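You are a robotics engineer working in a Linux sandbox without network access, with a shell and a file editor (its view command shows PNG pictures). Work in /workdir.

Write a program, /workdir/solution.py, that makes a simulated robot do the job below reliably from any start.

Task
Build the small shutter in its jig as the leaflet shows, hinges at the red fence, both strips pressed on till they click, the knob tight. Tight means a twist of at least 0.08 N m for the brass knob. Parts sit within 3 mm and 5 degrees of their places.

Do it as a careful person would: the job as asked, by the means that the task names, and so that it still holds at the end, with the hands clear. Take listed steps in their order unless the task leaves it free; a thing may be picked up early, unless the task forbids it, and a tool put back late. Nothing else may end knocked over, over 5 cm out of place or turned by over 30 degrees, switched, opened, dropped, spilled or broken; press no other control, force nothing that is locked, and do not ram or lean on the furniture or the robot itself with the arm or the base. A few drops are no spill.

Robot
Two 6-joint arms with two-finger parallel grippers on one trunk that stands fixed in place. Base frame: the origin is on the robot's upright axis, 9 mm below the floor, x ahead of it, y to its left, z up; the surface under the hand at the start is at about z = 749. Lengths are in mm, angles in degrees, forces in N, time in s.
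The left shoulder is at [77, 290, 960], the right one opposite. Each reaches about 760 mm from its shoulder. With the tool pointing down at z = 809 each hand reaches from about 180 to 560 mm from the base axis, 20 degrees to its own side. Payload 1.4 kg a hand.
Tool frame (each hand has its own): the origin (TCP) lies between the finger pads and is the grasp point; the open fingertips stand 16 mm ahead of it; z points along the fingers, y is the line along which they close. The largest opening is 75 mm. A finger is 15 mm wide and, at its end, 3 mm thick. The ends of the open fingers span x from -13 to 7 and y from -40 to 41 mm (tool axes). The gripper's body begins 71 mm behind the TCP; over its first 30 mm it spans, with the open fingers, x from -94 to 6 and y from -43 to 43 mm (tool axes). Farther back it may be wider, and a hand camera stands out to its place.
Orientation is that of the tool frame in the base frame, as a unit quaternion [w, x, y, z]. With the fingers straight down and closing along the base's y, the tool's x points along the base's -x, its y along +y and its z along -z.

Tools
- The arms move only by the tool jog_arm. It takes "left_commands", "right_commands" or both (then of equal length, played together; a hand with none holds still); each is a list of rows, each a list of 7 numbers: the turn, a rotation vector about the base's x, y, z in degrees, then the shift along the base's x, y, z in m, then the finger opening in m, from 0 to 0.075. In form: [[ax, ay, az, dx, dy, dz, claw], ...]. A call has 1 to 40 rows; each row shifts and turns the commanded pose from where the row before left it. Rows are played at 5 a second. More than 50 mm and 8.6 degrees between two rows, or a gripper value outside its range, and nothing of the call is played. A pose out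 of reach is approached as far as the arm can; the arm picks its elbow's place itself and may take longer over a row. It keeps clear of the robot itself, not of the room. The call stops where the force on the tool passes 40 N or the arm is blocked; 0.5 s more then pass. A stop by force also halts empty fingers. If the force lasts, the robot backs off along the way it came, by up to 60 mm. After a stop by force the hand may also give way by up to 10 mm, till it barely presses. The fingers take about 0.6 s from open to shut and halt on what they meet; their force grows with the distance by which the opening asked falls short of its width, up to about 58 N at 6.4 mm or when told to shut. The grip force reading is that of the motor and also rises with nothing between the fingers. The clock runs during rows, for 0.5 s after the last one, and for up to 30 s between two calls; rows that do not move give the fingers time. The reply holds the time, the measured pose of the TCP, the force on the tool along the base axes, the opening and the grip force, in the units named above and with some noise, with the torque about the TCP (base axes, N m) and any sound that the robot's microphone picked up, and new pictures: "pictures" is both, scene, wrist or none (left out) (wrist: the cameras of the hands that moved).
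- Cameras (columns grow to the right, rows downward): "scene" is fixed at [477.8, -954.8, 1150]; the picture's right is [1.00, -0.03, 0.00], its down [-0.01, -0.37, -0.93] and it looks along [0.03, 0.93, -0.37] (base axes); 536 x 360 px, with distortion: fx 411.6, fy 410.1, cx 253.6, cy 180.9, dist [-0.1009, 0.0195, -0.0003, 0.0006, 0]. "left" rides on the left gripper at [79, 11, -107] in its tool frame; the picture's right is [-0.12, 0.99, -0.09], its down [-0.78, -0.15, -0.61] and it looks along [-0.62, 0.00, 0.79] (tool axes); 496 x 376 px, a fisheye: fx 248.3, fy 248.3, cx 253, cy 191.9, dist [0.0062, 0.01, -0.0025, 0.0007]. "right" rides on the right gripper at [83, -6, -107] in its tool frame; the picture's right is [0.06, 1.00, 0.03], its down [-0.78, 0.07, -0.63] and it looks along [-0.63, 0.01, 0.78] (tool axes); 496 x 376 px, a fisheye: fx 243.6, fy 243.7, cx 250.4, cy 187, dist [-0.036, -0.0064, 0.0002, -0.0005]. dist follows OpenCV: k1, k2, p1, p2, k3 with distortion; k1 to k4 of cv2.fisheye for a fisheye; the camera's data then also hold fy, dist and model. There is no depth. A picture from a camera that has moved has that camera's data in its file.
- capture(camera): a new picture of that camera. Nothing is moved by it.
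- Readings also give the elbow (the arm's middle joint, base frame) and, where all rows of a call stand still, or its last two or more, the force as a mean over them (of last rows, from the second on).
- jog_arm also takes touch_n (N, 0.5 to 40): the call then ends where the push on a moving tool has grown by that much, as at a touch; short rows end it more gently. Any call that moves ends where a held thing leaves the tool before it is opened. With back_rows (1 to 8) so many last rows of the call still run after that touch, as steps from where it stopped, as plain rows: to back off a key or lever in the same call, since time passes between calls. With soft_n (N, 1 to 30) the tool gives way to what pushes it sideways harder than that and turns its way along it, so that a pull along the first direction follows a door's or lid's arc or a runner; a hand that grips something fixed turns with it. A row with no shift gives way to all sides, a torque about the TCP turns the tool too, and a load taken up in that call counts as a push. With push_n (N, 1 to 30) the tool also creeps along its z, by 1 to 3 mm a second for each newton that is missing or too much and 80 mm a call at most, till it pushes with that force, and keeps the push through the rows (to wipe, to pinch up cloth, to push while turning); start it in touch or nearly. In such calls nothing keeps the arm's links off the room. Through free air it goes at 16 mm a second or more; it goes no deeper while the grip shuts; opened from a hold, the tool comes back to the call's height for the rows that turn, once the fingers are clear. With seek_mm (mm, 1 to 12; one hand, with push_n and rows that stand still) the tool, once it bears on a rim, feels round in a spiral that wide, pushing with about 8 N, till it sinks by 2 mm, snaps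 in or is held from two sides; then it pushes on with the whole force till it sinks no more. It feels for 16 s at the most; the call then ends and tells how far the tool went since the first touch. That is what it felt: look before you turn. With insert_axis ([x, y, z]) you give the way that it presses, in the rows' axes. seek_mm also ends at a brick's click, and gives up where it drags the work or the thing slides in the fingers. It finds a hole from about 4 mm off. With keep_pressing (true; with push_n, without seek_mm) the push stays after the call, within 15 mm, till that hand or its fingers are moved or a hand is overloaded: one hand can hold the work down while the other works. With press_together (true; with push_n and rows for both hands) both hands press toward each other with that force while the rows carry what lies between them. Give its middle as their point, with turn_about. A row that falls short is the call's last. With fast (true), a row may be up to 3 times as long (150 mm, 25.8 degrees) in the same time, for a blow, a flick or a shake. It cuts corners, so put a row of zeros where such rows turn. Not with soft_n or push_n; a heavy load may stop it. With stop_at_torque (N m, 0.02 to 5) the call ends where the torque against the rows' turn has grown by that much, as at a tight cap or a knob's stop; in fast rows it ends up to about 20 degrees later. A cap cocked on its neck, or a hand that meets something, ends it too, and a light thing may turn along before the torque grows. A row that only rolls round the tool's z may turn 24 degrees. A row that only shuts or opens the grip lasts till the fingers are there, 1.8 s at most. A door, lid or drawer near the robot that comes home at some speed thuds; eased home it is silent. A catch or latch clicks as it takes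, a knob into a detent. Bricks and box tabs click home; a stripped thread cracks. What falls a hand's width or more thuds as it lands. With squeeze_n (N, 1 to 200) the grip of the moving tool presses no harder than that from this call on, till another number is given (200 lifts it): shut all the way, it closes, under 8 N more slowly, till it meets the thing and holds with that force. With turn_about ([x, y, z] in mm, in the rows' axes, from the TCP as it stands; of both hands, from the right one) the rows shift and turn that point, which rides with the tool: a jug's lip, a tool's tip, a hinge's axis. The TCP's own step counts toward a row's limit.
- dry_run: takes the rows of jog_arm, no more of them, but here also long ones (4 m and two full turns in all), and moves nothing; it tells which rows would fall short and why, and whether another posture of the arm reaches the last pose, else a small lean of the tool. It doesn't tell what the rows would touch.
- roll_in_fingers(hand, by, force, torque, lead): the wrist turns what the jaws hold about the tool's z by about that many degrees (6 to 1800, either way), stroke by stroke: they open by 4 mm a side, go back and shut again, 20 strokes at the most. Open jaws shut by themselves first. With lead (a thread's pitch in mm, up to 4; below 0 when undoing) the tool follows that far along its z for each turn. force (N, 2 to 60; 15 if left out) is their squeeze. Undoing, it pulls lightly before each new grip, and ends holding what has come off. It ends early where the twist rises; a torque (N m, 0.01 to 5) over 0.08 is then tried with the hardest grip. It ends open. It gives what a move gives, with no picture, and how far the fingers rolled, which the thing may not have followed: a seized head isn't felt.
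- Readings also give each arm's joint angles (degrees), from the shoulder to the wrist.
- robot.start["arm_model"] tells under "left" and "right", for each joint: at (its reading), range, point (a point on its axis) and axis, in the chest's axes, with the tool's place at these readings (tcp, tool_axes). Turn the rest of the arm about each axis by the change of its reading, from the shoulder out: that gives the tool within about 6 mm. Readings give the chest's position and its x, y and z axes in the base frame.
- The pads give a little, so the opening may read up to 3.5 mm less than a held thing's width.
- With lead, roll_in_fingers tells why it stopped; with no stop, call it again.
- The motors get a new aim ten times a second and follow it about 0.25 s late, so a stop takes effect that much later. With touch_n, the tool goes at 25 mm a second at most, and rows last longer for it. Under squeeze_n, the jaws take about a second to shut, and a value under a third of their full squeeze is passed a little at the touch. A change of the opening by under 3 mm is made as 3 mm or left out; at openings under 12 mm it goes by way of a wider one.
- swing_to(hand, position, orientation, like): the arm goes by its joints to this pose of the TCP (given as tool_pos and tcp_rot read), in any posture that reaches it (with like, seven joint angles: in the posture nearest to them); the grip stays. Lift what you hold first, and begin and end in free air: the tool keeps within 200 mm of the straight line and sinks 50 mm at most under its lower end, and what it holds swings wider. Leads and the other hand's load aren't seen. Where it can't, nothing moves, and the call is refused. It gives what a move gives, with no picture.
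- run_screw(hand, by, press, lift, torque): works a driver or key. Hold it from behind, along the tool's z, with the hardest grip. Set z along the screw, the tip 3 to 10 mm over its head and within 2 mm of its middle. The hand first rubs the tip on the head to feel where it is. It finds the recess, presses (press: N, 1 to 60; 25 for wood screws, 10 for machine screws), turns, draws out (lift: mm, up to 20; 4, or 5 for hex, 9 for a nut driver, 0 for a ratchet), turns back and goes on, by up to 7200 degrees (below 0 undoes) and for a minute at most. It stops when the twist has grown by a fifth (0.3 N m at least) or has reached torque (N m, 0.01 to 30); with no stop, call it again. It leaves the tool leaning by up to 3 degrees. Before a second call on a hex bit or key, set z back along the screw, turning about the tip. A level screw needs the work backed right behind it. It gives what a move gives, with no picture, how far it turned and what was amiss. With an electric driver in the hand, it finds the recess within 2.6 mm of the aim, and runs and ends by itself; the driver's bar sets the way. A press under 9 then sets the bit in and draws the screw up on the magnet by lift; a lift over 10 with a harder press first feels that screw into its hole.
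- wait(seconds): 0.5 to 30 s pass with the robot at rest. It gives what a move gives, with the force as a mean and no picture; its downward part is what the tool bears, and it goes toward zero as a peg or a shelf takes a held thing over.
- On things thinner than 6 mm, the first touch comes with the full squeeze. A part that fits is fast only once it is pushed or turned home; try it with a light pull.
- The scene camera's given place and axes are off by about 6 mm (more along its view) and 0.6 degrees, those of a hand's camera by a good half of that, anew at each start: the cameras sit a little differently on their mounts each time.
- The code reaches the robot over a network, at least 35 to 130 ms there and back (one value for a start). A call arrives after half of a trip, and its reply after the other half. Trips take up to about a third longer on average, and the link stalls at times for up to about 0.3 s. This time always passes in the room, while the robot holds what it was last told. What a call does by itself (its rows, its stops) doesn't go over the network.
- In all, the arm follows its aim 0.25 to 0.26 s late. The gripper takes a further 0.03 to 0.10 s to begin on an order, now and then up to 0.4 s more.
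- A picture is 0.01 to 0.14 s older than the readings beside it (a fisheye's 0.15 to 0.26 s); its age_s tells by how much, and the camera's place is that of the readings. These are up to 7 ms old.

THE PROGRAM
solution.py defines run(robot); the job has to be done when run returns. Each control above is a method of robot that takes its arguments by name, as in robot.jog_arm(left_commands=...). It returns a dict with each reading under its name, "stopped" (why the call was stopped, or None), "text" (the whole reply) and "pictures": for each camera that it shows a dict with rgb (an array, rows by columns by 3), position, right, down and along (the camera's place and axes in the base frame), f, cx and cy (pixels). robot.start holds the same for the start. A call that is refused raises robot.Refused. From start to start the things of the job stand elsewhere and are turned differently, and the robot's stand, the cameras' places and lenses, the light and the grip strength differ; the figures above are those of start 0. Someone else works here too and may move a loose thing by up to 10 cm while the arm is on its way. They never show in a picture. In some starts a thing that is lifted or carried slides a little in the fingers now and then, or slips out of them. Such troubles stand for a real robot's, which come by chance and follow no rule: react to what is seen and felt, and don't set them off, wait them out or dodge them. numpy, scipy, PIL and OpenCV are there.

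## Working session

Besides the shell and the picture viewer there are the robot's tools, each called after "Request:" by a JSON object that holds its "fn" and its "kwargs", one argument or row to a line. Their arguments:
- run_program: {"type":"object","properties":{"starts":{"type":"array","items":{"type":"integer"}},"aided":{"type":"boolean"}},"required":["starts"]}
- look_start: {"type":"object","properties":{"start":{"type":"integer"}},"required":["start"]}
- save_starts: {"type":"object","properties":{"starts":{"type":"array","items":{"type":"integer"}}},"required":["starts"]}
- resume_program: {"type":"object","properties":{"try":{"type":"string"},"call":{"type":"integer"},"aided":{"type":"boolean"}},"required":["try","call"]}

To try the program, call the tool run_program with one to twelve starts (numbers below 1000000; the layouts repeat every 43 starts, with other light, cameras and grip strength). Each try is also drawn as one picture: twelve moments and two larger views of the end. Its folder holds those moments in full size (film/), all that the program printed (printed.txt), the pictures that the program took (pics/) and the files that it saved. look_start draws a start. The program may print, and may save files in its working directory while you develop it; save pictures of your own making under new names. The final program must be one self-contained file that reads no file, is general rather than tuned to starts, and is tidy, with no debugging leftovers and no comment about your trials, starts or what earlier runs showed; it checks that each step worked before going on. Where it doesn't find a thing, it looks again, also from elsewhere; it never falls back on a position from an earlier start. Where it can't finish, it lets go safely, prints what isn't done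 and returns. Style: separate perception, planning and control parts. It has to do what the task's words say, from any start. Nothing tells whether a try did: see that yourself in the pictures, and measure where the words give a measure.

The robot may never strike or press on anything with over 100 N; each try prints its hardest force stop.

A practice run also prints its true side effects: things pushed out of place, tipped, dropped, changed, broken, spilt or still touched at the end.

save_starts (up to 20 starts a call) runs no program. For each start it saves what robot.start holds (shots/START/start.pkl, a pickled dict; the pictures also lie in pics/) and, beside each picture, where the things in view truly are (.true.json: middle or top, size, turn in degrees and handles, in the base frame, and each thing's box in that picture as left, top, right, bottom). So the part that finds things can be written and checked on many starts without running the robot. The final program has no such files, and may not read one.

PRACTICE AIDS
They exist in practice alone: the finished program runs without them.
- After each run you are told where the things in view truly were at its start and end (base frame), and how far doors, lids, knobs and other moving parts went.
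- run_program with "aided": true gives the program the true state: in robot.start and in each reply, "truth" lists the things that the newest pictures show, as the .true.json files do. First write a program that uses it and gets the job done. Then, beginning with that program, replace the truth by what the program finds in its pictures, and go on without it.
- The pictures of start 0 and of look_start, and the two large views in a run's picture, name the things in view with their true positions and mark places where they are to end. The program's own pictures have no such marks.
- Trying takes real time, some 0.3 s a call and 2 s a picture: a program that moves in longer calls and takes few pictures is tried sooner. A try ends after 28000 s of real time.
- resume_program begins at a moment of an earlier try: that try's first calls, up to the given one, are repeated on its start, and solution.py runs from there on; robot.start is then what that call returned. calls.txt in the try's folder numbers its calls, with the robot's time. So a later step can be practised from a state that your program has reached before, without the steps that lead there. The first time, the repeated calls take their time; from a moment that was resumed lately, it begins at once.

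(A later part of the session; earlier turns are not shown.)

Request:
{"fn": "run_program", "kwargs": {
  "starts": [2000,2003,2007,2011,2014,2018,2021,2025,2029,2032,2036,2040]
}}

```text
start 2000: the program ran to its end; ended at 1469 s after 688 calls; force stops 0; side effects: none; picture: runs/049_start2000/film.png
truly, at the start (base frame, mm): hinged stile middle [554.0, -238.0, 751.0], turned 7.0 degrees; studded stile middle [499.0, -162.0, 756.0], turned 19.0 degrees; cross rail middle [367.0, 602.0, 741.0], turned -109.0 degrees; cross rail middle [760.0, 442.0, 741.0], turned -82.0 degrees; louver slat middle [406.0, 481.0, 753.0], turned -71.0 degrees; louver slat middle [415.0, 453.0, 753.0], turned -71.0 degrees; louver slat middle [425.0, 425.0, 753.0], turned -71.0 degrees; louver slat middle [434.0, 398.0, 753.0], turned -71.0 degrees; louver slat middle [437.0, 368.0, 753.0], turned -72.0 degrees; louver slat middle [453.0, 343.0, 753.0], turned -71.0 degrees; louver slat middle [466.0, 316.0, 753.0], turned -72.0 degrees; louver slat middle [471.0, 288.0, 753.0], turned -71.0 degrees; two-hole strip middle [548.0, -332.0, 751.0], turned -165.0 degrees; three-hole strip middle [556.0, -395.0, 751.0], turned -168.0 degrees; brass knob middle [621.0, 3.0, 747.0], turned -45.0 degrees; slat rack middle [439.0, 384.0, 742.0], turned -71.0 degrees
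truly, at the end (base frame, mm): hinged stile middle [552.0, 56.0, 761.0], turned -87.0 degrees; studded stile middle [391.0, 49.0, 765.0], turned -88.0 degrees; cross rail middle [464.0, 187.0, 764.0], turned -88.0 degrees; cross rail middle [476.0, -82.0, 764.0], turned -88.0 degrees; louver slat middle [469.0, 66.0, 758.0], turned -88.0 degrees; louver slat middle [465.0, 148.0, 758.0], turned -88.0 degrees; louver slat middle [466.0, 121.0, 758.0], turned -88.0 degrees; louver slat middle [468.0, 93.0, 758.0], turned -88.0 degrees; louver slat middle [471.0, 12.0, 758.0], turned -88.0 degrees; louver slat middle [470.0, 39.0, 758.0], turned -88.0 degrees; louver slat middle [472.0, -15.0, 758.0], turned -88.0 degrees; louver slat middle [473.0, -43.0, 758.0], turned -88.0 degrees; two-hole strip middle [549.0, 55.0, 775.0], turned -87.0 degrees; three-hole strip middle [391.0, 49.0, 775.0], turned -88.0 degrees; brass knob middle [391.0, 49.0, 791.0], turned 154.0 degrees; slat rack middle [438.0, 386.0, 742.0], turned -72.0 degrees
truly, parts that move: left front window handle turns from 0 (shut) to 90 (open) degrees: 0 at the start, 0 to 0 on the way, 0 at the end
The shutter is built.

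start 2003: the program ran to its end; ended at 1640 s after 740 calls; force stops 0; side effects: none; picture: runs/049_start2003/film.png
truly, at the start (base frame, mm): hinged stile middle [465.0, -324.0, 753.0], turned -4.0 degrees; studded stile middle [449.0, -246.0, 758.0], turned 5.0 degrees; cross rail middle [544.0, 233.0, 743.0], turned 4.0 degrees; cross rail middle [711.0, 263.0, 743.0], turned 155.0 degrees; louver slat middle [428.0, 391.0, 755.0], turned -90.0 degrees; louver slat middle [422.0, 362.0, 755.0], turned -90.0 degrees; louver slat middle [428.0, 331.0, 755.0], turned -90.0 degrees; louver slat middle [428.0, 300.0, 755.0], turned -90.0 degrees; louver slat middle [416.0, 270.0, 755.0], turned -90.0 degrees; louver slat middle [429.0, 240.0, 755.0], turned -90.0 degrees; louver slat middle [429.0, 209.0, 755.0], turned -90.0 degrees; louver slat middle [429.0, 179.0, 755.0], turned -90.0 degrees; two-hole strip middle [430.0, -445.0, 752.0], turned -160.0 degrees; three-hole strip middle [444.0, -509.0, 752.0], turned 12.0 degrees; brass knob middle [584.0, -98.0, 748.0], turned -134.0 degrees; slat rack middle [428.0, 285.0, 743.0], turned -90.0 degrees
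truly, at the end (base frame, mm): hinged stile middle [530.0, -49.0, 763.0], turned -90.0 degrees; studded stile middle [363.0, -48.0, 768.0], turned -90.0 degrees; cross rail middle [445.0, 91.0, 766.0], turned 90.0 degrees; cross rail middle [445.0, -188.0, 766.0], turned -90.0 degrees; louver slat middle [445.0, -119.0, 760.0], turned -90.0 degrees; louver slat middle [445.0, -63.0, 760.0], turned -90.0 degrees; louver slat middle [445.0, 22.0, 760.0], turned -90.0 degrees; louver slat middle [445.0, -6.0, 760.0], turned -90.0 degrees; louver slat middle [446.0, 51.0, 760.0], turned -90.0 degrees; louver slat middle [445.0, -34.0, 760.0], turned -90.0 degrees; louver slat middle [445.0, -91.0, 760.0], turned -90.0 degrees; louver slat middle [445.0, -148.0, 760.0], turned -90.0 degrees; two-hole strip middle [527.0, -49.0, 778.0], turned -90.0 degrees; three-hole strip middle [363.0, -48.0, 778.0], turned 90.0 degrees; brass knob middle [363.0, -48.0, 795.0], turned -140.0 degrees; strip rest middle [441.0, -476.0, 742.0], turned -79.0 degrees
The shutter is built.

start 2007: the program ran to its end; ended at 1653 s after 720 calls; force stops 0; side effects: none; picture: runs/049_start2007/film.png
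truly, at the start (base frame, mm): hinged stile middle [419.0, -276.0, 767.0], turned -5.0 degrees; studded stile middle [436.0, -352.0, 772.0], turned -10.0 degrees; cross rail middle [649.0, 252.0, 756.0], turned -14.0 degrees; cross rail middle [759.0, 261.0, 756.0], turned 163.0 degrees; louver slat middle [498.0, 390.0, 769.0], turned -87.0 degrees; louver slat middle [500.0, 360.0, 769.0], turned -87.0 degrees; louver slat middle [501.0, 330.0, 769.0], turned -87.0 degrees; louver slat middle [503.0, 300.0, 769.0], turned -87.0 degrees; louver slat middle [504.0, 270.0, 769.0], turned -87.0 degrees; louver slat middle [487.0, 239.0, 769.0], turned -87.0 degrees; louver slat middle [507.0, 210.0, 769.0], turned -87.0 degrees; louver slat middle [508.0, 180.0, 769.0], turned -87.0 degrees; two-hole strip middle [452.0, -462.0, 765.0], turned 154.0 degrees; three-hole strip middle [411.0, -517.0, 765.0], turned 157.0 degrees; brass knob middle [661.0, -162.0, 762.0], turned 138.0 degrees; slat rack middle [503.0, 285.0, 757.0], turned -87.0 degrees
truly, at the end (base frame, mm): hinged stile middle [562.0, -79.0, 776.0], turned -104.0 degrees; studded stile middle [401.0, -39.0, 781.0], turned -104.0 degrees; cross rail middle [513.0, 76.0, 780.0], turned -104.0 degrees; cross rail middle [447.0, -193.0, 780.0], turned 76.0 degrees; louver slat middle [469.0, -99.0, 774.0], turned -104.0 degrees; louver slat middle [483.0, -45.0, 774.0], turned -104.0 degrees; louver slat middle [497.0, 10.0, 774.0], turned -104.0 degrees; louver slat middle [490.0, -17.0, 774.0], turned -104.0 degrees; louver slat middle [476.0, -72.0, 774.0], turned -104.0 degrees; louver slat middle [503.0, 37.0, 774.0], turned -104.0 degrees; louver slat middle [463.0, -126.0, 774.0], turned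 -104.0 degrees; louver slat middle [456.0, -154.0, 774.0], turned -104.0 degrees; two-hole strip middle [559.0, -79.0, 791.0], turned -104.0 degrees; three-hole strip middle [401.0, -39.0, 791.0], turned -104.0 degrees; brass knob middle [401.0, -39.0, 808.0], turned 2.0 degrees; strip rest middle [430.0, -491.0, 755.0], turned -120.0 degrees
The shutter is built.

start 2011: the program ran to its end; ended at 1552 s after 709 calls; force stops 0; side effects: none; picture: runs/049_start2011/film.png
truly, at the start (base frame, mm): hinged stile middle [435.0, -421.0, 752.0], turned -11.0 degrees; studded stile middle [366.0, -516.0, 757.0], turned 1.0 degrees; cross rail middle [529.0, 129.0, 741.0], turned -3.0 degrees; cross rail middle [676.0, 52.0, 741.0], turned -92.0 degrees; louver slat middle [419.0, 265.0, 754.0], turned -100.0 degrees; louver slat middle [413.0, 235.0, 754.0], turned -100.0 degrees; louver slat middle [408.0, 204.0, 754.0], turned -100.0 degrees; louver slat middle [402.0, 174.0, 754.0], turned -100.0 degrees; louver slat middle [397.0, 144.0, 754.0], turned -100.0 degrees; louver slat middle [391.0, 113.0, 754.0], turned -100.0 degrees; louver slat middle [386.0, 83.0, 754.0], turned -100.0 degrees; louver slat middle [380.0, 53.0, 754.0], turned -100.0 degrees; two-hole strip middle [425.0, -600.0, 749.0], turned -5.0 degrees; three-hole strip middle [429.0, -658.0, 749.0], turned -2.0 degrees; brass knob middle [581.0, -330.0, 747.0], turned 80.0 degrees; strip rest middle [427.0, -628.0, 740.0], turned -93.0 degrees
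truly, at the end (base frame, mm): hinged stile middle [521.0, -217.0, 762.0], turned -99.0 degrees; studded stile middle [352.0, -190.0, 767.0], turned -99.0 degrees; cross rail middle [456.0, -63.0, 765.0], turned 81.0 degrees; cross rail middle [412.0, -344.0, 765.0], turned -99.0 degrees; louver slat middle [441.0, -160.0, 759.0], turned -99.0 degrees; louver slat middle [451.0, -103.0, 759.0], turned -99.0 degrees; louver slat middle [447.0, -132.0, 759.0], turned -99.0 degrees; louver slat middle [438.0, -189.0, 759.0], turned -99.0 degrees; louver slat middle [433.0, -218.0, 759.0], turned 81.0 degrees; louver slat middle [429.0, -246.0, 759.0], turned 81.0 degrees; louver slat middle [424.0, -275.0, 759.0], turned -99.0 degrees; louver slat middle [420.0, -303.0, 759.0], turned -99.0 degrees; two-hole strip middle [517.0, -217.0, 777.0], turned 81.0 degrees; three-hole strip middle [352.0, -190.0, 777.0], turned 81.0 degrees; brass knob middle [352.0, -190.0, 794.0], turned 153.0 degrees; strip rest middle [427.0, -629.0, 740.0], turned -93.0 degrees
The shutter is built.

start 2014: the program ran to its end; ended at 1567 s after 707 calls; force stops 0; side effects: none; picture: runs/049_start2014/film.png
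truly, at the start (base frame, mm): hinged stile middle [489.0, -337.0, 765.0], turned -178.0 degrees; studded stile middle [491.0, -255.0, 770.0], turned -169.0 degrees; cross rail middle [596.0, 351.0, 755.0], turned -26.0 degrees; cross rail middle [709.0, 214.0, 755.0], turned -94.0 degrees; louver slat middle [458.0, 441.0, 768.0], turned -92.0 degrees; louver slat middle [457.0, 411.0, 768.0], turned -92.0 degrees; louver slat middle [456.0, 381.0, 768.0], turned -92.0 degrees; louver slat middle [455.0, 352.0, 768.0], turned -92.0 degrees; louver slat middle [454.0, 322.0, 768.0], turned -92.0 degrees; louver slat middle [453.0, 292.0, 768.0], turned -92.0 degrees; louver slat middle [453.0, 262.0, 768.0], turned -92.0 degrees; louver slat middle [452.0, 232.0, 768.0], turned -92.0 degrees; two-hole strip middle [502.0, -481.0, 763.0], turned 171.0 degrees; three-hole strip middle [492.0, -419.0, 763.0], turned 170.0 degrees; brass knob middle [636.0, -164.0, 761.0], turned -34.0 degrees; slat rack middle [455.0, 337.0, 756.0], turned -92.0 degrees
truly, at the end (base frame, mm): hinged stile middle [594.0, -41.0, 775.0], turned -93.0 degrees; studded stile middle [429.0, -30.0, 780.0], turned -93.0 degrees; cross rail middle [518.0, 103.0, 778.0], turned -93.0 degrees; cross rail middle [502.0, -173.0, 778.0], turned 87.0 degrees; louver slat middle [504.0, -133.0, 773.0], turned -94.0 degrees; louver slat middle [506.0, -105.0, 773.0], turned -94.0 degrees; louver slat middle [508.0, -77.0, 773.0], turned -94.0 degrees; louver slat middle [509.0, -49.0, 773.0], turned -94.0 degrees; louver slat middle [513.0, 7.0, 773.0], turned -94.0 degrees; louver slat middle [516.0, 63.0, 773.0], turned -94.0 degrees; louver slat middle [514.0, 35.0, 773.0], turned -94.0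 degrees; louver slat middle [511.0, -21.0, 773.0], turned -94.0 degrees; two-hole strip middle [591.0, -40.0, 790.0], turned -93.0 degrees; three-hole strip middle [429.0, -30.0, 790.0], turned -93.0 degrees; brass knob middle [429.0, -30.0, 807.0], turned -57.0 degrees; slat rack middle [454.0, 337.0, 756.0], turned -92.0 degrees
The shutter is built.

start 2018: the program ran to its end; ended at 1903 s after 874 calls; force stops 0; side effects: none; picture: runs/049_start2018/film.png
truly, at the start (base frame, mm): hinged stile middle [635.0, -231.0, 763.0], turned 4.0 degrees; studded stile middle [597.0, -336.0, 768.0], turned -6.0 degrees; cross rail middle [621.0, 325.0, 753.0], turned 174.0 degrees; cross rail middle [691.0, 259.0, 753.0], turned 3.0 degrees; louver slat middle [492.0, 394.0, 765.0], turned -88.0 degrees; louver slat middle [493.0, 364.0, 765.0], turned -88.0 degrees; louver slat middle [494.0, 334.0, 765.0], turned -88.0 degrees; louver slat middle [495.0, 304.0, 765.0], turned -88.0 degrees; louver slat middle [496.0, 273.0, 765.0], turned -88.0 degrees; louver slat middle [497.0, 243.0, 765.0], turned -88.0 degrees; louver slat middle [497.0, 213.0, 765.0], turned -88.0 degrees; louver slat middle [498.0, 183.0, 765.0], turned -88.0 degrees; two-hole strip middle [535.0, -420.0, 762.0], turned -176.0 degrees; three-hole strip middle [526.0, -486.0, 762.0], turned -176.0 degrees; brass knob middle [698.0, -88.0, 758.0], turned 159.0 degrees; slat rack middle [495.0, 288.0, 753.0], turned -88.0 degrees
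truly, at the end (base frame, mm): hinged stile middle [612.0, -50.0, 773.0], turned -91.0 degrees; studded stile middle [446.0, -48.0, 778.0], turned -91.0 degrees; cross rail middle [529.0, 90.0, 776.0], turned 89.0 degrees; cross rail middle [525.0, -188.0, 776.0], turned -91.0 degrees; louver slat middle [526.0, -119.0, 770.0], turned -91.0 degrees; louver slat middle [527.0, -35.0, 770.0], turned -91.0 degrees; louver slat middle [529.0, 50.0, 770.0], turned -91.0 degrees; louver slat middle [527.0, -63.0, 770.0], turned -91.0 degrees; louver slat middle [528.0, 22.0, 770.0], turned -91.0 degrees; louver slat middle [528.0, -6.0, 770.0], turned -91.0 degrees; louver slat middle [527.0, -91.0, 770.0], turned -91.0 degrees; louver slat middle [526.0, -147.0, 770.0], turned -91.0 degrees; two-hole strip middle [609.0, -50.0, 787.0], turned -91.0 degrees; three-hole strip middle [446.0, -48.0, 787.0], turned -91.0 degrees; brass knob middle [446.0, -48.0, 804.0], turned -155.0 degrees; strip rest middle [529.0, -450.0, 752.0], turned -93.0 degrees
The shutter is built.

start 2021: the program ran to its end; ended at 1800 s after 792 calls; force stops 0; side effects: none; picture: runs/049_start2021/film.png
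truly, at the start (base frame, mm): hinged stile middle [452.0, -216.0, 766.0], turned 16.0 degrees; studded stile middle [525.0, -274.0, 771.0], turned 17.0 degrees; cross rail middle [399.0, 507.0, 756.0], turned 117.0 degrees; cross rail middle [598.0, 373.0, 756.0], turned 50.0 degrees; louver slat middle [307.0, 419.0, 768.0], turned -82.0 degrees; louver slat middle [311.0, 390.0, 768.0], turned -82.0 degrees; louver slat middle [315.0, 361.0, 768.0], turned -82.0 degrees; louver slat middle [320.0, 332.0, 768.0], turned -82.0 degrees; louver slat middle [324.0, 303.0, 768.0], turned -82.0 degrees; louver slat middle [328.0, 275.0, 768.0], turned -82.0 degrees; louver slat middle [333.0, 246.0, 768.0], turned -82.0 degrees; louver slat middle [337.0, 217.0, 768.0], turned -82.0 degrees; two-hole strip middle [508.0, -460.0, 765.0], turned -180.0 degrees; three-hole strip middle [502.0, -386.0, 765.0], turned 7.0 degrees; brass knob middle [632.0, -160.0, 761.0], turned 42.0 degrees; slat rack middle [322.0, 318.0, 757.0], turned -82.0 degrees
truly, at the end (base frame, mm): hinged stile middle [520.0, 10.0, 775.0], turned -84.0 degrees; studded stile middle [360.0, -5.0, 780.0], turned -85.0 degrees; cross rail middle [426.0, 137.0, 779.0], turned 96.0 degrees; cross rail middle [452.0, -131.0, 779.0], turned 95.0 degrees; louver slat middle [429.0, 98.0, 773.0], turned -85.0 degrees; louver slat middle [442.0, -38.0, 773.0], turned -85.0 degrees; louver slat middle [432.0, 71.0, 773.0], turned -85.0 degrees; louver slat middle [434.0, 44.0, 773.0], turned -85.0 degrees; louver slat middle [437.0, 16.0, 773.0], turned -85.0 degrees; louver slat middle [439.0, -11.0, 773.0], turned -85.0 degrees; louver slat middle [445.0, -65.0, 773.0], turned -85.0 degrees;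 louver slat middle [447.0, -92.0, 773.0], turned -85.0 degrees; two-hole strip middle [517.0, 10.0, 790.0], turned -85.0 degrees; three-hole strip middle [360.0, -5.0, 790.0], turned 95.0 degrees; brass knob middle [360.0, -5.0, 806.0], turned -179.0 degrees; slat rack middle [320.0, 323.0, 757.0], turned -82.0 degrees
The shutter is built.

start 2025: the program ran to its end; ended at 1685 s after 775 calls; force stops 0; side effects: none; picture: runs/049_start2025/film.png
truly, at the start (base frame, mm): hinged stile middle [392.0, -392.0, 759.0], turned -1.0 degrees; studded stile middle [396.0, -482.0, 763.0], turned -9.0 degrees; cross rail middle [493.0, 152.0, 749.0], turned 171.0 degrees; cross rail middle [726.0, 120.0, 749.0], turned 18.0 degrees; louver slat middle [318.0, 302.0, 761.0], turned -74.0 degrees; louver slat middle [326.0, 274.0, 761.0], turned -74.0 degrees; louver slat middle [334.0, 246.0, 761.0], turned -74.0 degrees; louver slat middle [342.0, 218.0, 761.0], turned -74.0 degrees; louver slat middle [350.0, 190.0, 761.0], turned -74.0 degrees; louver slat middle [358.0, 162.0, 761.0], turned -74.0 degrees; louver slat middle [366.0, 134.0, 761.0], turned -74.0 degrees; louver slat middle [374.0, 106.0, 761.0], turned -74.0 degrees; two-hole strip middle [399.0, -551.0, 758.0], turned 178.0 degrees; three-hole strip middle [375.0, -612.0, 758.0], turned 177.0 degrees; brass knob middle [523.0, -252.0, 754.0], turned -44.0 degrees; slat rack middle [346.0, 204.0, 749.0], turned -74.0 degrees
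truly, at the end (base frame, mm): hinged stile middle [458.0, -170.0, 768.0], turned -95.0 degrees; studded stile middle [298.0, -155.0, 773.0], turned -95.0 degrees; cross rail middle [389.0, -28.0, 771.0], turned -95.0 degrees; cross rail middle [363.0, -296.0, 771.0], turned 85.0 degrees; louver slat middle [376.0, -176.0, 765.0], turned 85.0 degrees; louver slat middle [386.0, -67.0, 765.0], turned -95.0 degrees; louver slat middle [381.0, -121.0, 765.0], turned -95.0 degrees; louver slat middle [383.0, -94.0, 765.0], turned -95.0 degrees; louver slat middle [378.0, -148.0, 765.0], turned -95.0 degrees; louver slat middle [373.0, -203.0, 765.0], turned -95.0 degrees; louver slat middle [370.0, -230.0, 765.0], turned -95.0 degrees; louver slat middle [368.0, -257.0, 765.0], turned -95.0 degrees; two-hole strip middle [455.0, -170.0, 782.0], turned -95.0 degrees; three-hole strip middle [298.0, -155.0, 782.0], turned -95.0 degrees; brass knob middle [298.0, -155.0, 799.0], turned 48.0 degrees; strip rest middle [386.0, -580.0, 748.0], turned -104.0 degrees
The shutter is built.

start 2029: the program ran to its end; ended at 1935 s after 837 calls; force stops 0; side effects: none; picture: runs/049_start2029/film.png
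truly, at the start (base frame, mm): hinged stile middle [542.0, -234.0, 753.0], turned 10.0 degrees; studded stile middle [550.0, -297.0, 758.0], turned 13.0 degrees; cross rail middle [340.0, 496.0, 742.0], turned -60.0 degrees; cross rail middle [667.0, 388.0, 742.0], turned -66.0 degrees; louver slat middle [297.0, 399.0, 755.0], turned -77.0 degrees; louver slat middle [304.0, 369.0, 755.0], turned -77.0 degrees; louver slat middle [311.0, 339.0, 755.0], turned -77.0 degrees; louver slat middle [312.0, 308.0, 755.0], turned -77.0 degrees; louver slat middle [325.0, 280.0, 755.0], turned -77.0 degrees; louver slat middle [332.0, 251.0, 755.0], turned -77.0 degrees; louver slat middle [338.0, 221.0, 755.0], turned -77.0 degrees; louver slat middle [345.0, 192.0, 755.0], turned -77.0 degrees; two-hole strip middle [613.0, -361.0, 751.0], turned -162.0 degrees; three-hole strip middle [632.0, -416.0, 751.0], turned -158.0 degrees; brass knob middle [586.0, 80.0, 748.0], turned -3.0 degrees; slat rack middle [321.0, 295.0, 743.0], turned -77.0 degrees
truly, at the end (base frame, mm): hinged stile middle [553.0, 33.0, 762.0], turned -75.0 degrees; studded stile middle [391.0, -8.0, 767.0], turned -76.0 degrees; cross rail middle [435.0, 147.0, 766.0], turned -76.0 degrees; cross rail middle [505.0, -123.0, 766.0], turned 104.0 degrees; louver slat middle [459.0, 53.0, 760.0], turned -76.0 degrees; louver slat middle [481.0, -29.0, 760.0], turned 104.0 degrees; louver slat middle [452.0, 81.0, 760.0], turned -76.0 degrees; louver slat middle [445.0, 108.0, 760.0], turned -76.0 degrees; louver slat middle [467.0, 26.0, 760.0], turned -76.0 degrees; louver slat middle [474.0, -1.0, 760.0], turned -76.0 degrees; louver slat middle [488.0, -56.0, 760.0], turned -76.0 degrees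; louver slat middle [495.0, -84.0, 760.0], turned -76.0 degrees; two-hole strip middle [550.0, 32.0, 777.0], turned -75.0 degrees; three-hole strip middle [391.0, -8.0, 777.0], turned -76.0 degrees; brass knob middle [391.0, -8.0, 794.0], turned -116.0 degrees; slat rack middle [320.0, 301.0, 743.0], turned -77.0 degrees
The shutter is built.

start 2032: the program ran to its end; ended at 1663 s after 731 calls; force stops 0; side effects: none; picture: runs/049_start2032/film.png
truly, at the start (base frame, mm): hinged stile middle [536.0, -129.0, 761.0], turned 14.0 degrees; studded stile middle [519.0, -225.0, 766.0], turned 16.0 degrees; cross rail middle [532.0, 392.0, 751.0], turned 5.0 degrees; cross rail middle [686.0, 478.0, 751.0], turned 79.0 degrees; louver slat middle [403.0, 465.0, 763.0], turned -86.0 degrees; louver slat middle [405.0, 435.0, 763.0], turned -86.0 degrees; louver slat middle [407.0, 405.0, 763.0], turned -86.0 degrees; louver slat middle [409.0, 376.0, 763.0], turned -86.0 degrees; louver slat middle [411.0, 346.0, 763.0], turned -86.0 degrees; louver slat middle [413.0, 316.0, 763.0], turned -86.0 degrees; louver slat middle [425.0, 287.0, 763.0], turned -87.0 degrees; louver slat middle [425.0, 258.0, 763.0], turned -86.0 degrees; two-hole strip middle [646.0, -308.0, 759.0], turned -166.0 degrees; three-hole strip middle [666.0, -367.0, 759.0], turned -171.0 degrees; brass knob middle [708.0, 44.0, 756.0], turned 170.0 degrees; slat rack middle [410.0, 361.0, 751.0], turned -86.0 degrees
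truly, at the end (base frame, mm): hinged stile middle [560.0, 81.0, 770.0], turned -81.0 degrees; studded stile middle [397.0, 57.0, 775.0], turned -82.0 degrees; cross rail middle [457.0, 204.0, 774.0], turned -82.0 degrees; cross rail middle [497.0, -67.0, 774.0], turned 98.0 degrees; louver slat middle [491.0, -27.0, 768.0], turned -81.0 degrees; louver slat middle [487.0, 0.0, 768.0], turned -81.0 degrees; louver slat middle [483.0, 28.0, 768.0], turned -81.0 degrees; louver slat middle [463.0, 165.0, 768.0], turned -81.0 degrees; louver slat middle [467.0, 138.0, 768.0], turned -81.0 degrees; louver slat middle [471.0, 110.0, 768.0], turned -81.0 degrees; louver slat middle [475.0, 83.0, 768.0], turned -81.0 degrees; louver slat middle [479.0, 55.0, 768.0], turned -81.0 degrees; two-hole strip middle [556.0, 81.0, 785.0], turned 99.0 degrees; three-hole strip middle [397.0, 57.0, 785.0], turned -82.0 degrees; brass knob middle [397.0, 57.0, 802.0], turned 128.0 degrees; slat rack middle [410.0, 359.0, 751.0], turned -88.0 degrees
The shutter is built.

start 2036: the program ran to its end; ended at 1613 s after 727 calls; force stops 0; side effects: none; picture: runs/049_start2036/film.png
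truly, at the start (base frame, mm): hinged stile middle [463.0, -417.0, 755.0], turned 4.0 degrees; studded stile middle [491.0, -357.0, 760.0], turned 2.0 degrees; cross rail middle [633.0, 169.0, 745.0], turned 0.0 degrees; cross rail middle [744.0, 183.0, 745.0], turned -178.0 degrees; louver slat middle [467.0, 311.0, 757.0], turned -75.0 degrees; louver slat middle [475.0, 283.0, 757.0], turned -75.0 degrees; louver slat middle [483.0, 254.0, 757.0], turned -75.0 degrees; louver slat middle [491.0, 225.0, 757.0], turned -75.0 degrees; louver slat middle [498.0, 196.0, 757.0], turned -75.0 degrees; louver slat middle [506.0, 167.0, 757.0], turned -75.0 degrees; louver slat middle [514.0, 138.0, 757.0], turned -75.0 degrees; louver slat middle [522.0, 110.0, 757.0], turned -75.0 degrees; two-hole strip middle [510.0, -603.0, 754.0], turned 34.0 degrees; three-hole strip middle [486.0, -547.0, 754.0], turned 35.0 degrees; brass knob middle [608.0, -264.0, 750.0], turned 141.0 degrees; strip rest middle [497.0, -570.0, 744.0], turned -61.0 degrees
truly, at the end (base frame, mm): hinged stile middle [583.0, -142.0, 764.0], turned -99.0 degrees; studded stile middle [421.0, -116.0, 769.0], turned -99.0 degrees; cross rail middle [522.0, 8.0, 768.0], turned 81.0 degrees; cross rail middle [479.0, -264.0, 768.0], turned -99.0 degrees; louver slat middle [515.0, -32.0, 762.0], turned -99.0 degrees; louver slat middle [512.0, -59.0, 762.0], turned -99.0 degrees; louver slat middle [507.0, -87.0, 762.0], turned -99.0 degrees; louver slat middle [503.0, -115.0, 762.0], turned -99.0 degrees; louver slat middle [498.0, -142.0, 762.0], turned -99.0 degrees; louver slat middle [493.0, -170.0, 762.0], turned -99.0 degrees; louver slat middle [490.0, -197.0, 762.0], turned -99.0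 degrees; louver slat middle [486.0, -225.0, 762.0], turned -99.0 degrees; two-hole strip middle [580.0, -141.0, 779.0], turned 81.0 degrees; three-hole strip middle [421.0, -116.0, 779.0], turned 81.0 degrees; brass knob middle [421.0, -116.0, 796.0], turned 68.0 degrees; strip rest middle [497.0, -570.0, 744.0], turned -61.0 degrees
The shutter is built.

start 2040: the program ran to its end; ended at 1480 s after 672 calls; force stops 0; side effects: none; picture: runs/049_start2040/film.png
truly, at the start (base frame, mm): hinged stile middle [391.0, -316.0, 755.0], turned -8.0 degrees; studded stile middle [361.0, -406.0, 760.0], turned -11.0 degrees; cross rail middle [559.0, 139.0, 744.0], turned -26.0 degrees; cross rail middle [618.0, 114.0, 744.0], turned -32.0 degrees; louver slat middle [478.0, 351.0, 757.0], turned -121.0 degrees; louver slat middle [474.0, 318.0, 757.0], turned -121.0 degrees; louver slat middle [459.0, 292.0, 757.0], turned -121.0 degrees; louver slat middle [444.0, 266.0, 757.0], turned -121.0 degrees; louver slat middle [428.0, 240.0, 757.0], turned -121.0 degrees; louver slat middle [413.0, 214.0, 757.0], turned -121.0 degrees; louver slat middle [397.0, 188.0, 757.0], turned -121.0 degrees; louver slat middle [382.0, 162.0, 757.0], turned -121.0 degrees; two-hole strip middle [316.0, -534.0, 752.0], turned 169.0 degrees; three-hole strip middle [332.0, -469.0, 752.0], turned -13.0 degrees; brass knob middle [529.0, -97.0, 750.0], turned -38.0 degrees; slat rack middle [436.0, 253.0, 745.0], turned -121.0 degrees
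truly, at the end (base frame, mm): hinged stile middle [472.0, -129.0, 764.0], turned -105.0 degrees; studded stile middle [311.0, -86.0, 769.0], turned -105.0 degrees; cross rail middle [425.0, 28.0, 768.0], turned 75.0 degrees; cross rail middle [354.0, -242.0, 768.0], turned 75.0 degrees; louver slat middle [365.0, -203.0, 762.0], turned -105.0 degrees; louver slat middle [372.0, -175.0, 762.0], turned -105.0 degrees; louver slat middle [380.0, -148.0, 762.0], turned -105.0 degrees; louver slat middle [387.0, -121.0, 762.0], turned -105.0 degrees; louver slat middle [394.0, -93.0, 762.0], turned -105.0 degrees; louver slat middle [401.0, -66.0, 762.0], turned -105.0 degrees; louver slat middle [408.0, -38.0, 762.0], turned -105.0 degrees; louver slat middle [415.0, -11.0, 762.0], turned -105.0 degrees; two-hole strip middle [469.0, -128.0, 779.0], turned -105.0 degrees; three-hole strip middle [311.0, -86.0, 779.0], turned 75.0 degrees; brass knob middle [311.0, -86.0, 796.0], turned 16.0 degrees; strip rest middle [320.0, -503.0, 743.0], turned -105.0 degrees
The shutter is built.
```

View /workdir/runs/049_start2018/film.png

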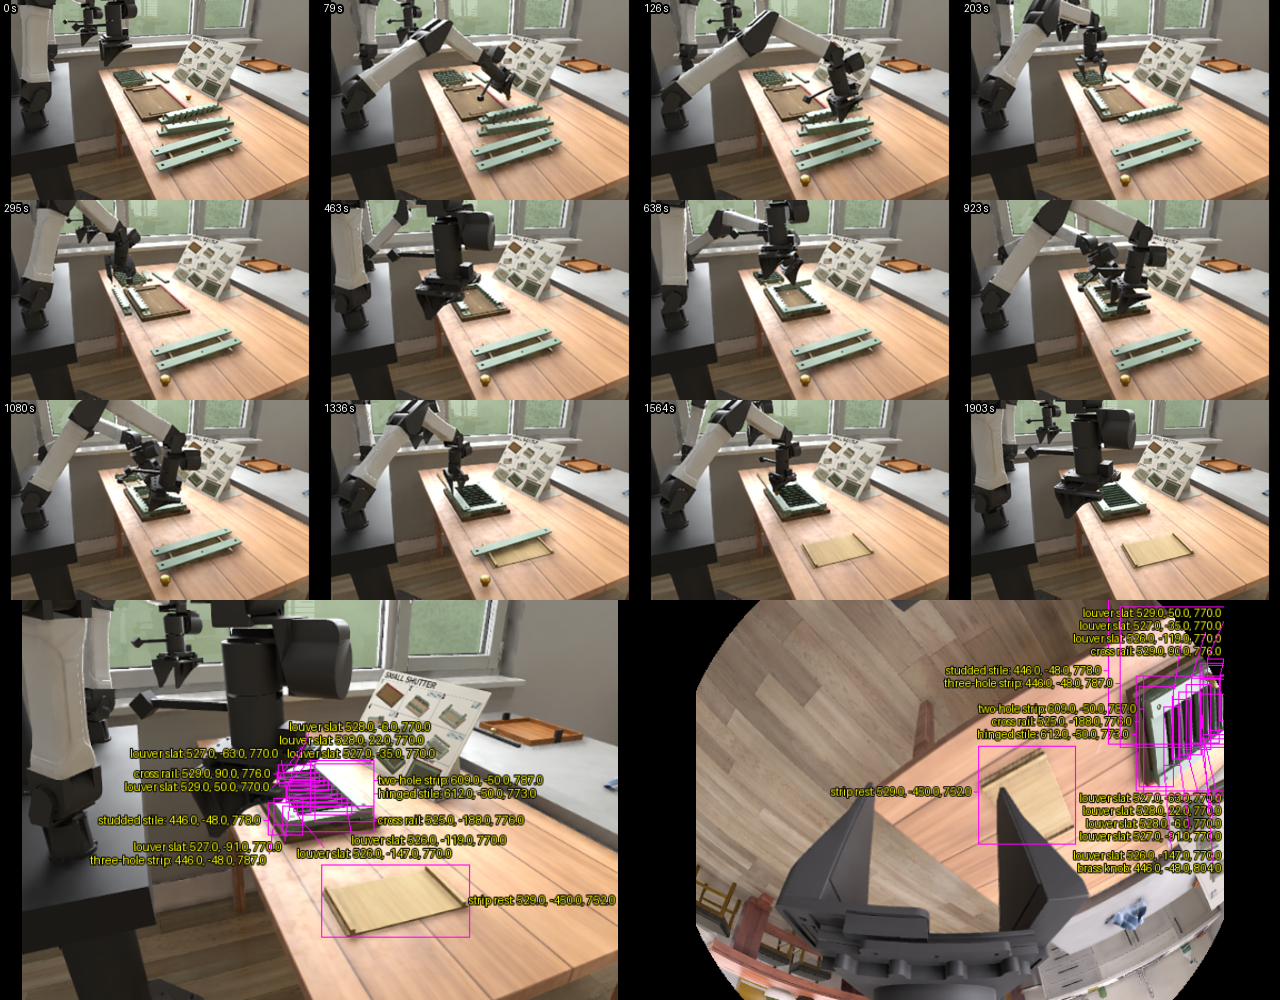

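```bash
cd /workdir && ls runs/049_start2018 runs/049_start2018/film && head -5 runs/049_start2018/calls.txt | cut -c1-300 && tail -70 runs/049_start2018/calls.txt | cut -c1-260
```

```text
runs/049_start2018:
calls.txt
film
film.png
pics
printed.txt
solution.py

runs/049_start2018/film:
00_0s.png
01_79s.png
02_126s.png
03_203s.png
04_295s.png
05_463s.png
06_638s.png
07_923s.png
08_1080s.png
09_1336s.png
10_1564s.png
11_1903s.png
1 2.4 s jog_arm
2 2.4 s capture
3 5.4 s jog_arm
4 5.5 s capture
5 7.5 s jog_arm
805 1735.5 s jog_arm
806 1744.1 s jog_arm
807 1748.3 s jog_arm
808 1750.9 s jog_arm
809 1753.8 s jog_arm
810 1755.5 s jog_arm
811 1757.0 s jog_arm
812 1758.6 s jog_arm
813 1760.5 s jog_arm
814 1762.1 s jog_arm
815 1763.7 s jog_arm
816 1764.5 s jog_arm
817 1765.7 s jog_arm
818 1774.3 s jog_arm
819 1778.5 s jog_arm
820 1781.2 s jog_arm
821 1783.8 s jog_arm
822 1786.4 s jog_arm
823 1789.4 s jog_arm
824 1791.0 s jog_arm
825 1792.6 s jog_arm
826 1794.2 s jog_arm
827 1795.8 s jog_arm
828 1797.4 s jog_arm
829 1799.0 s jog_arm
830 1799.8 s jog_arm
831 1800.9 s jog_arm
832 1809.6 s jog_arm
833 1813.8 s jog_arm
834 1816.4 s jog_arm
835 1819.3 s jog_arm
836 1820.9 s jog_arm
837 1822.5 s jog_arm
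838 1824.1 s jog_arm
839 1825.7 s jog_arm
840 1827.3 s jog_arm
841 1828.9 s jog_arm
842 1829.7 s jog_arm
843 1830.9 s jog_arm
844 1839.5 s jog_arm
845 1843.7 s jog_arm
846 1846.3 s jog_arm
847 1849.3 s jog_arm
848 1850.9 s jog_arm
849 1852.5 s jog_arm
850 1854.3 s jog_arm
851 1855.9 s jog_arm
852 1857.5 s jog_arm
853 1859.6 s jog_arm
854 1860.4 s jog_arm
855 1861.6 s jog_arm
856 1870.2 s jog_arm
857 1874.4 s jog_arm
858 1877.0 s jog_arm
859 1880.0 s jog_arm
860 1881.6 s jog_arm
861 1882.4 s jog_arm
862 1883.2 s jog_arm
863 1884.0 s jog_arm
864 1884.8 s jog_arm
865 1886.0 s jog_arm
866 1888.2 s jog_arm
867 1889.6 s jog_arm
868 1889.7 s capture
869 1892.8 s jog_arm
870 1892.9 s capture
871 1895.6 s jog_arm
872 1899.2 s jog_arm
873 1899.3 s capture
874 1903.2 s jog_arm
```

```bash
cd /workdir && cmp solution.py runs/049_start2018/solution.py && echo same && cat src/h_handling.py
```

```text
same


LYING, PUSHED, TUGGED = [1.0, 1.0, 0.15, 0.1, 0.05, 0.4], [7, 7, 0.15, 0.1, 0.05, 3], [0.7, 2, 0, 0, 0, 0.4]
STEADY, SLIPPED = [0.15, 0.03, 0.15, 0.1, 0.15, 0.03], [4, 0.03, 3, 0.3, 4, 0.03]
SEATED, ASKEW = [0.4, 0.3, 0.2, 0.3, 0.1, 0.1], [3, 3, 5, 5, 3, 2]


class Watch:
    """Looks at the thing being handled."""

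    def __init__(self, scene, arms, survey):
        self.scene, self.arms, self.survey, self.places = scene, arms, survey, []

    def post(self, hand, thing, poses, postures=()):
        """Brings a hand to a new place from where it sees a thing at the poses, past the other arm in the postures."""
        spine = np.outer([-1, -0.9, -0.5, 0, 0.5, 0.9, 1], [thing.half[0] + 8, 0, 0])
        points = np.vstack([apply(pose, spine) for pose in poses])
        route = self.survey.lookouts[hand].route(points, unlike=self.places, others=postures)
        if route:
            self.places.append((forward(hand, route[-1]) @ self.scene.cameras[hand].local)[:3, 3])
            self.arms[hand].travel(route, OPEN)
        return [hand] if route else []

    def views(self, hands, but):
        """New views, tied to the jig and to what sits in it."""
        scene, views = self.scene, [self.arms[hand].look() for hand in hands]
        fixed = [thing for thing in scene.known() if thing.parent is scene.jig and thing.kind not in FITTINGS]
        for view in views:
            scene.track(view, [scene.jig] + [thing for thing in fixed if thing is not but])
        return views

    def decide(self, views, thing, beliefs):
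        """Fits saved beliefs about a thing to the views; keeps the first unless a later one is clearly better."""
        scene, best = self.scene, None
        for belief in beliefs:
            scene.restore(belief)
            match = sum((scene.track(view, [thing])[thing] for view in views), Match())
            trace('sight', thing.kind, match.counts.round(), thing.pose[:3, 3].round(1))
            if not best or match.score > best[0].score + 3 + 0.06 * match.total and match.share > best[0].share + 0.02:
                best = match, scene.save()
        scene.restore(best[1])
        return best[0]

    def sight(self, thing, hands):
        return self.check(thing, self.views(hands, thing))

    def check(self, thing, views):
        """Sees whether a thing is near where it is believed to be. A held part whose ends aren't seen may have slid."""
        scene, beliefs = self.scene, []
        for spread in (STEADY, SLIPPED) if thing.held else (LYING, PUSHED):
            scene.loosen(thing, spread, thing.parent.pose if thing.held else level_frame(thing.pose))
            beliefs.append(scene.save())
        match = self.decide(views, thing, beliefs)
        if not (thing.held and match.body and match.ends_amiss):
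            return match
        for slid in np.outer(np.arange(10, 0.7 * thing.half[0], 10), (-1, 1)).ravel():
            scene.restore(beliefs[1])
            thing.local = thing.local @ shift(slid)
            beliefs.append(scene.save())
        return self.decide(views, thing, beliefs)

    def sits(self, thing, seat, hands):
        """Looks whether a part that was let go has come to sit in its seat; if it doesn't seem to, also from elsewhere."""
        scene, views, left_at = self.scene, [], inv(self.scene.jig.pose) @ thing.pose
        for hand in (None, hands[-1], hands[0]):
            if hand:
                self.survey.park(OTHER[hand])
            views += self.views(self.post(hand, thing, [seat.pose]) if hand else hands, thing)
            beliefs = []
            for local, spread in ((seat.resting, SEATED), (left_at, ASKEW)):
                scene.put(thing, scene.jig, local, spread)
                beliefs.append(scene.save())
            match = self.decide(views, thing, beliefs)
            trace('!' * bool(hand) + 'sits', seat.name, match.counts.round(), end_offsets(thing, scene.jig.pose @ seat.resting).ravel().round(1))
            if match.share > 0.45 and seat.holds(thing, thing.pose):
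                return True
        if match.share < 0.6:
            raise Lost(thing)
        return False


class Handling:
    """Takes, carries and puts things, with a look before and after each move."""
    TIGHT = 0.15

    def __init__(self, scene, arms, survey):
        self.scene, self.arms, self.survey, self.watch = scene, arms, survey, Watch(scene, arms, survey)

    def hover(self, hand, poses, opening=None):
        """Travels to the first of the tool poses that the arm can take freely, or else to the last.

        At full stretch, the higher of them are taken a little farther in.
        """
        arm, space, poses = self.arms[hand], Space(self.scene, hand), list(poses)
        inward = unit((SHOULDER[hand] - poses[-1][:3, 3]) * [1, 1, 0])
        for pose in poses:
            if not arm.tool.joints_for(pose)[2] > 48:
                pose = shift(*0.25 * inward * (pose - poses[-1])[2, 3]) @ pose
            joints = arm.tool.joints_for(pose)
            if joint_room(joints) > 1 and space.room(joints, opening, 8) >= 8:
                break
        arm.travel(space.route(arm.reaching(pose), opening), opening)

    def confirm(self, thing, hand):
        match, share = self.watch.sight(thing, [hand]), 0.6 if thing.kind == 'knob' else 0.5
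        if match.ends_amiss or match.total > 8 and match.seen < share * match.total - 1.5:
            raise Lost(thing)

    def feel(self, thing, hold):
        """Checks by the opening of the fingers that they have the thing."""
        gap = self.scene.tools[hold.hand].gap
        if not max(hold.width - 4.5 - 9 * (thing.kind == 'knob'), 1.5) < gap < hold.width + 2.5:
            trace('!gap', gap, hold.width)
            raise Lost(thing)

    def take(self, thing, hold):
        arm, leaning = self.arms[hold.hand], inv(thing.pose) @ hold.pose

        def tool(back=0.0):
            return thing.pose @ shift(*hold.way * back) @ leaning @ hold.grasp

        def short():
            return (inv(thing.pose) @ (arm.tool.pose - tool()))[:3, 3] @ hold.way

        self.survey.park(OTHER[hold.hand])
        self.hover(hold.hand, map(tool, (90, 60, hold.rise)), OPEN)
        self.confirm(thing, hold.hand)
        arm.settle(tool(hold.depth + 14), 2.5, 4, hold.opening)
        self.confirm(thing, hold.hand)
        if thing.kind == 'slat':
            self.scene.loosen(self.scene.all('rack')[0], TUGGED)
        arm.settle(tool(hold.depth + 9), 1.5)
        arm.glide(tool())
        trace('down', short(), to_twist(inv(tool()) @ arm.tool.pose))
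        if 0.7 + 0.15 * hold.depth < abs(short()) < 9:
            arm.settle(tool(), 2.5, 0.7 + 0.15 * hold.depth)
        if short() > 0.6 * hold.depth:
            trace('!short', short())
            raise Lost(thing)
        arm.grip(0)
        trace('gripped', arm.tool.gap, hold.width, to_twist(inv(tool()) @ arm.tool.pose))
        self.feel(thing, hold)
        lift = plan_lift(thing, thing.pose[:3, :3] @ hold.way * hold.rise)
        self.clasp(thing, hold, tool())
        arm.glide(*lift @ arm.tool.pose, stride=8)
        self.feel(thing, hold)

    def clasp(self, thing, hold, aimed):
        """Takes in that the fingers have shut on a thing, which centres it and turns it parallel to the pads."""
        scene, tool = self.scene, self.scene.tools[hold.hand]
        lean = norm(to_twist(inv(hold.tool(thing.pose)) @ aimed)[3:])
        scene.attach(thing, tool)
        thing.local = from_twist(to_twist(inv(tool.pose) @ aimed) * [1, 0, 1, 0, 1, 0]) @ inv(hold.grasp)
        scene.loosen(thing, [0.5, 0.4, 0.5 + lean / 8, 0.3, 0.7, 0.3], tool.pose)
        scene.loosen(thing, [0, 0, 0, 0.8 + lean / 4, 0, 0])

    def let_go(self, thing, hold, clear=14):
        arm = self.arms[hold.hand]
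        arm.grip(hold.opening)
        arm.rise(hold.depth + clear, thing.pose[:3, :3] @ hold.way)

    def pass_on(self, thing, giving, taking):
        giver, taker = self.arms[giving.hand], self.arms[taking.hand]
        self.survey.park(taking.hand)
        self.hover(giving.hand, [giving.tool(giving.pose)])
        giver.settle(giving.tool(giving.pose), 5, 5)
        self.hover(taking.hand, [taking.tool(thing.pose, Meeting.APPROACH)], taking.opening)
        self.feel(thing, giving)
        self.watch.sight(thing, [taking.hand, giving.hand])
        taker.settle(taking.tool(thing.pose, 30), 3)
        taker.glide(taking.tool(thing.pose), stride=5)
        taker.grip(0)
        trace('taken', taker.tool.gap, to_twist(inv(taking.tool(thing.pose)) @ taker.tool.pose))
        if abs(taker.tool.gap + 1 - taking.width) > 2.5:
            self.let_go(thing, taking, 30)
            raise Trouble('the %s was not passed on' % thing.kind)
        self.clasp(thing, taking, taking.tool(thing.pose))
        self.let_go(thing, giving, 30)
        self.scene.loosen(thing, [2, 0, 2, 0, 1.5, 0], taker.tool.pose)
        self.survey.park(giving.hand)
        self.feel(thing, taking)

    def set_down(self, thing, hold):
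        scene, arm = self.scene, self.arms[hold.hand]
        self.survey.park(OTHER[hold.hand])
        self.hover(hold.hand, [hold.tool(hold.pose, back) for back in (50, hold.rise)])
        self.feel(thing, hold)
        self.watch.sight(thing, [hold.hand])
        self.feel(thing, hold)
        arm.settle(shift(z=14) @ hold.pose @ inv(thing.local), 2.5)
        arm.glide(shift(z=-2) @ hold.pose @ inv(thing.local))
        trace('set down', to_twist(inv(hold.pose) @ thing.pose))
        scene.put(thing, scene.table, inv(scene.table.pose) @ hold.pose, np.zeros(6))
        scene.loosen(thing, [3, 3, 0.3, 0.1, 0.1, 1.5], level_frame(thing.pose))
        self.let_go(thing, hold)

    def drag(self, thing, plan):
        """Draws a part nearer with the fingertips hooked over its far edge."""
        arm = self.arms[plan.hand]
        self.survey.park(OTHER[plan.hand])
        self.hover(plan.hand, [shift(z=rise) @ thing.pose @ plan.touch for rise in (80, 50, 30)], 0)
        self.confirm(thing, plan.hand)
        arm.settle(shift(z=18) @ thing.pose @ plan.touch, 3)
        self.confirm(thing, plan.hand)
        touch, force = thing.pose @ plan.touch, np.array([0, 0, -2.5])
        arm.glide(touch)
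        arm.glide(touch, force=force)
        arm.glide(shift(*plan.pull) @ touch, stride=6, force=force + 1.5 * unit(plan.pull))
        trace('!dragged', plan.pull, (arm.tool.pose - touch)[:3, 3], arm.reply[plan.hand + '_contact_force'])
        thing.local = thing.local @ plan.outcome
        arm.rise(45)
        thing.found = False

    def line_up(self, thing, hold, seat, step, eyes):
        """Brings a held part to a pose against its seat."""
        for _ in range(4):
            self.arms[hold.hand].settle(seat.pose @ step @ inv(thing.local), 1.2)
            self.feel(thing, hold)
            self.watch.sight(thing, eyes)
            error = norm(end_offsets(thing, seat.pose @ step) * [1, 1, 0.2]).max()
            trace('lined', error, end_offsets(thing, seat.pose @ step).ravel(), self.scene.spread(thing, self.scene.jig))
            if error < 1.5:
                return
        if error > 3.5:
            raise Trouble('the %s could not be lined up' % seat.name)

    def lower(self, thing, arm, seat, way, eyes):
        """Lowers a part that is lined up into its seat, and tells whether it went in."""
        def tool(step, deeper=0.0):
            return seat.pose @ shift(z=-deeper) @ step @ inv(thing.local)

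        def too_high():
            trace('inserted', end_offsets(thing, seat.pose @ way[-1]).ravel())
            return end_offsets(thing, seat.pose @ way[-1])[:, 2].max()

        if seat.pegged:
            arm.glide(tool(way[0], seat.HOVER + 1))
            if not arm.feel_in(tool(way[0], seat.HOVER + 0.5)):
                return False
        arm.glide(*map(tool, way[1:]))
        for deeper in (2, 5):
            if too_high() > 2:
                arm.shake(arm.reaching(tool(way[-1], deeper)))
        self.watch.sight(thing, eyes)
        trace('in', seat.name, arm.hand, end_offsets(thing, seat.pose @ way[-1]).ravel().round(1))
        return too_high() < (7 if thing.kind == 'knob' else 4.5)

    def insert(self, thing, hold, seat):
        scene, arm, alike = self.scene, self.arms[hold.hand], symmetries(thing.kind)
        lean, turned = divmod(hold.which, len(alike))
        way = seat.way_in(seat.leans[lean])
        scene.relabel(thing, inv(alike[turned]))
        hold.way, scene.clicked = np.array([0, 0, 1]), False
        self.survey.park(OTHER[hold.hand])
        self.hover(hold.hand, [seat.pose @ way[0] @ shift(z=back) @ inv(thing.local) for back in (25, 12, 0)])
        self.feel(thing, hold)
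        lowest = arm.reaching(seat.pose @ way[-1] @ inv(thing.local))
        eyes = self.watch.post(OTHER[hold.hand], thing, [thing.pose, seat.pose], [lowest]) + [hold.hand]
        self.watch.sight(thing, eyes)
        self.line_up(thing, hold, seat, way[0], eyes)
        if not self.lower(thing, arm, seat, way, eyes):
            arm.glide(seat.pose @ way[0] @ inv(thing.local), stride=5)
            scene.loosen(thing, np.multiply(SLIPPED, 0.5), arm.tool.pose)
            raise Trouble("the %s didn't go in" % seat.name)
        scene.attach(thing, scene.table)
        self.let_go(thing, hold)
        self.hover(hold.hand, [shift(z=rise) @ arm.tool.pose for rise in (70, 45, 20, 0)], OPEN)
        if not ('strip' in seat.kind and scene.clicked or self.watch.sits(thing, seat, eyes)):
            scene.attach(thing, scene.table)
            raise Trouble('the %s sits askew' % seat.name)
        self.accept(thing, seat)

    def accept(self, thing, seat):
        self.scene.attach(thing, self.scene.jig)
        self.scene.constrain(thing, self.scene.jig, seat.resting, SEATED)
        seat.thing = thing

    def press(self, seat, forces, opening=15):
        """Presses on the middle of a strip, harder and harder, till it clicks."""
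        plan = plan_press(self.scene, seat, opening)
        if not plan:
            raise Trouble("the %s can't be reached to press it" % seat.name)
        arm, touch = self.arms[plan[0]], plan[1]
        self.survey.park(OTHER[arm.hand])
        self.hover(arm.hand, [seat.pose @ shift(z=rise) @ touch for rise in (60, 40, 30)], OPEN)
        self.watch.views([arm.hand], None)
        arm.settle(seat.pose @ shift(z=18) @ touch, 2, opening=opening)
        arm.glide(seat.pose @ touch)
        for force in forces:
            if not self.scene.clicked:
                arm.push(np.array([0, 0, -force]))
                trace('!pressed', seat.name, force, self.scene.clicked)
        arm.rise(30)
        if not self.scene.clicked:
            raise Trouble("the %s didn't click" % seat.name)

    def stroke(self, arm, poses, friction, warily):
        """Turns the knob through the poses, in small steps once it is stiff. Gives the twist that it then bears, or 0."""
        stiff = []
        while len(poses) and len(stiff) < 5:
            count = 1 if stiff or warily else 5
            twist, poses = arm.twist(poses[:count]) - friction, poses[count:]
            if arm.reply['stopped']:
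                break
            stiff = stiff + [twist] if twist > self.TIGHT / 2 else []
        trace('stroke', np.round(stiff, 2))
        return np.mean(stiff[-4:]) if len(stiff) > 2 else 0

    def tighten(self, seat, opening=46):
        """Screws the knob down stroke by stroke, till it bears enough twist beyond the friction of the bare wrist.

        The fingers squeeze so lightly that they slip before the thread is harmed, and harder only if they slip too soon.
        """
        hand, stroke = plan_stroke(self.scene, seat, opening)
        if len(stroke) < 5:
            raise Trouble("the knob can't be reached to turn it")
        arm, squeeze, warily = self.arms[hand], 20, False
        self.survey.park(OTHER[hand])
        self.hover(hand, [seat.pose @ shift(z=rise) @ stroke[0] for rise in (60, 40, 25)], OPEN)
        self.watch.views([hand], seat.thing)
        poses = seat.pose @ stroke
        arm.settle(shift(z=20) @ poses[0], 3, opening=opening)
        arm.settle(poses[0], 2, 2)
        friction = np.mean([arm.twist(leg) for leg in np.array_split(poses[1:], 7)])
        for _ in range(500 // len(poses)):
            arm.travel([arm.reaching(pose) for pose in poses[norm((poses - arm.tool.pose)[:, :3, 0]).argmin()::-1]])
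            arm.settle(poses[0], 1.5, 2)
            if abs(arm.grip(0, squeeze) - 2 * seat.thing.half[0]) > 10:
                raise Lost(seat.thing)
            twist = self.stroke(arm, poses[1:], friction, warily)
            tight, warily, squeeze = twist > self.TIGHT, arm.reply['stopped'], min(squeeze + 12 * (twist > 0), 56)
            arm.grip(opening)
            if tight:
                break
        trace('!tightened', hand, len(stroke), _, friction, squeeze, twist)
        arm.rise(25)
        self.hover(hand, [shift(z=rise) @ arm.tool.pose for rise in (40, 20, 0)], OPEN)
        seat.fast = tight
        seat.fast = self.watch.sits(seat.thing, seat, [hand]) and tight
        if not seat.fast:
            raise Trouble("the knob didn't come tight")

    def abandon(self, thing):
        """Lowers a held thing onto whatever is below it and lets go."""
        arm = self.arms[thing.parent.hand]
        space, low = Space(self.scene, arm.hand), arm.tool.pose
        for pose in shift(z=-np.arange(0, 350, 2)) @ low:
            joints = arm.tool.joints_for(pose)
            if joint_room(joints) < 0 or space.room(joints, enough=1) < 0:
                break
            low = pose
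        arm.glide(low, stride=8)
        self.scene.attach(thing, self.scene.table)
        arm.grip(arm.tool.gap + 14)
        arm.rise(50)

    def back_off(self):
        """Lifts each hand that is close to something."""
        for hand, arm in self.arms.items():
            if Space(self.scene, hand).room(arm.tool.joints, enough=12) < 12:
                arm.rise(40)
```

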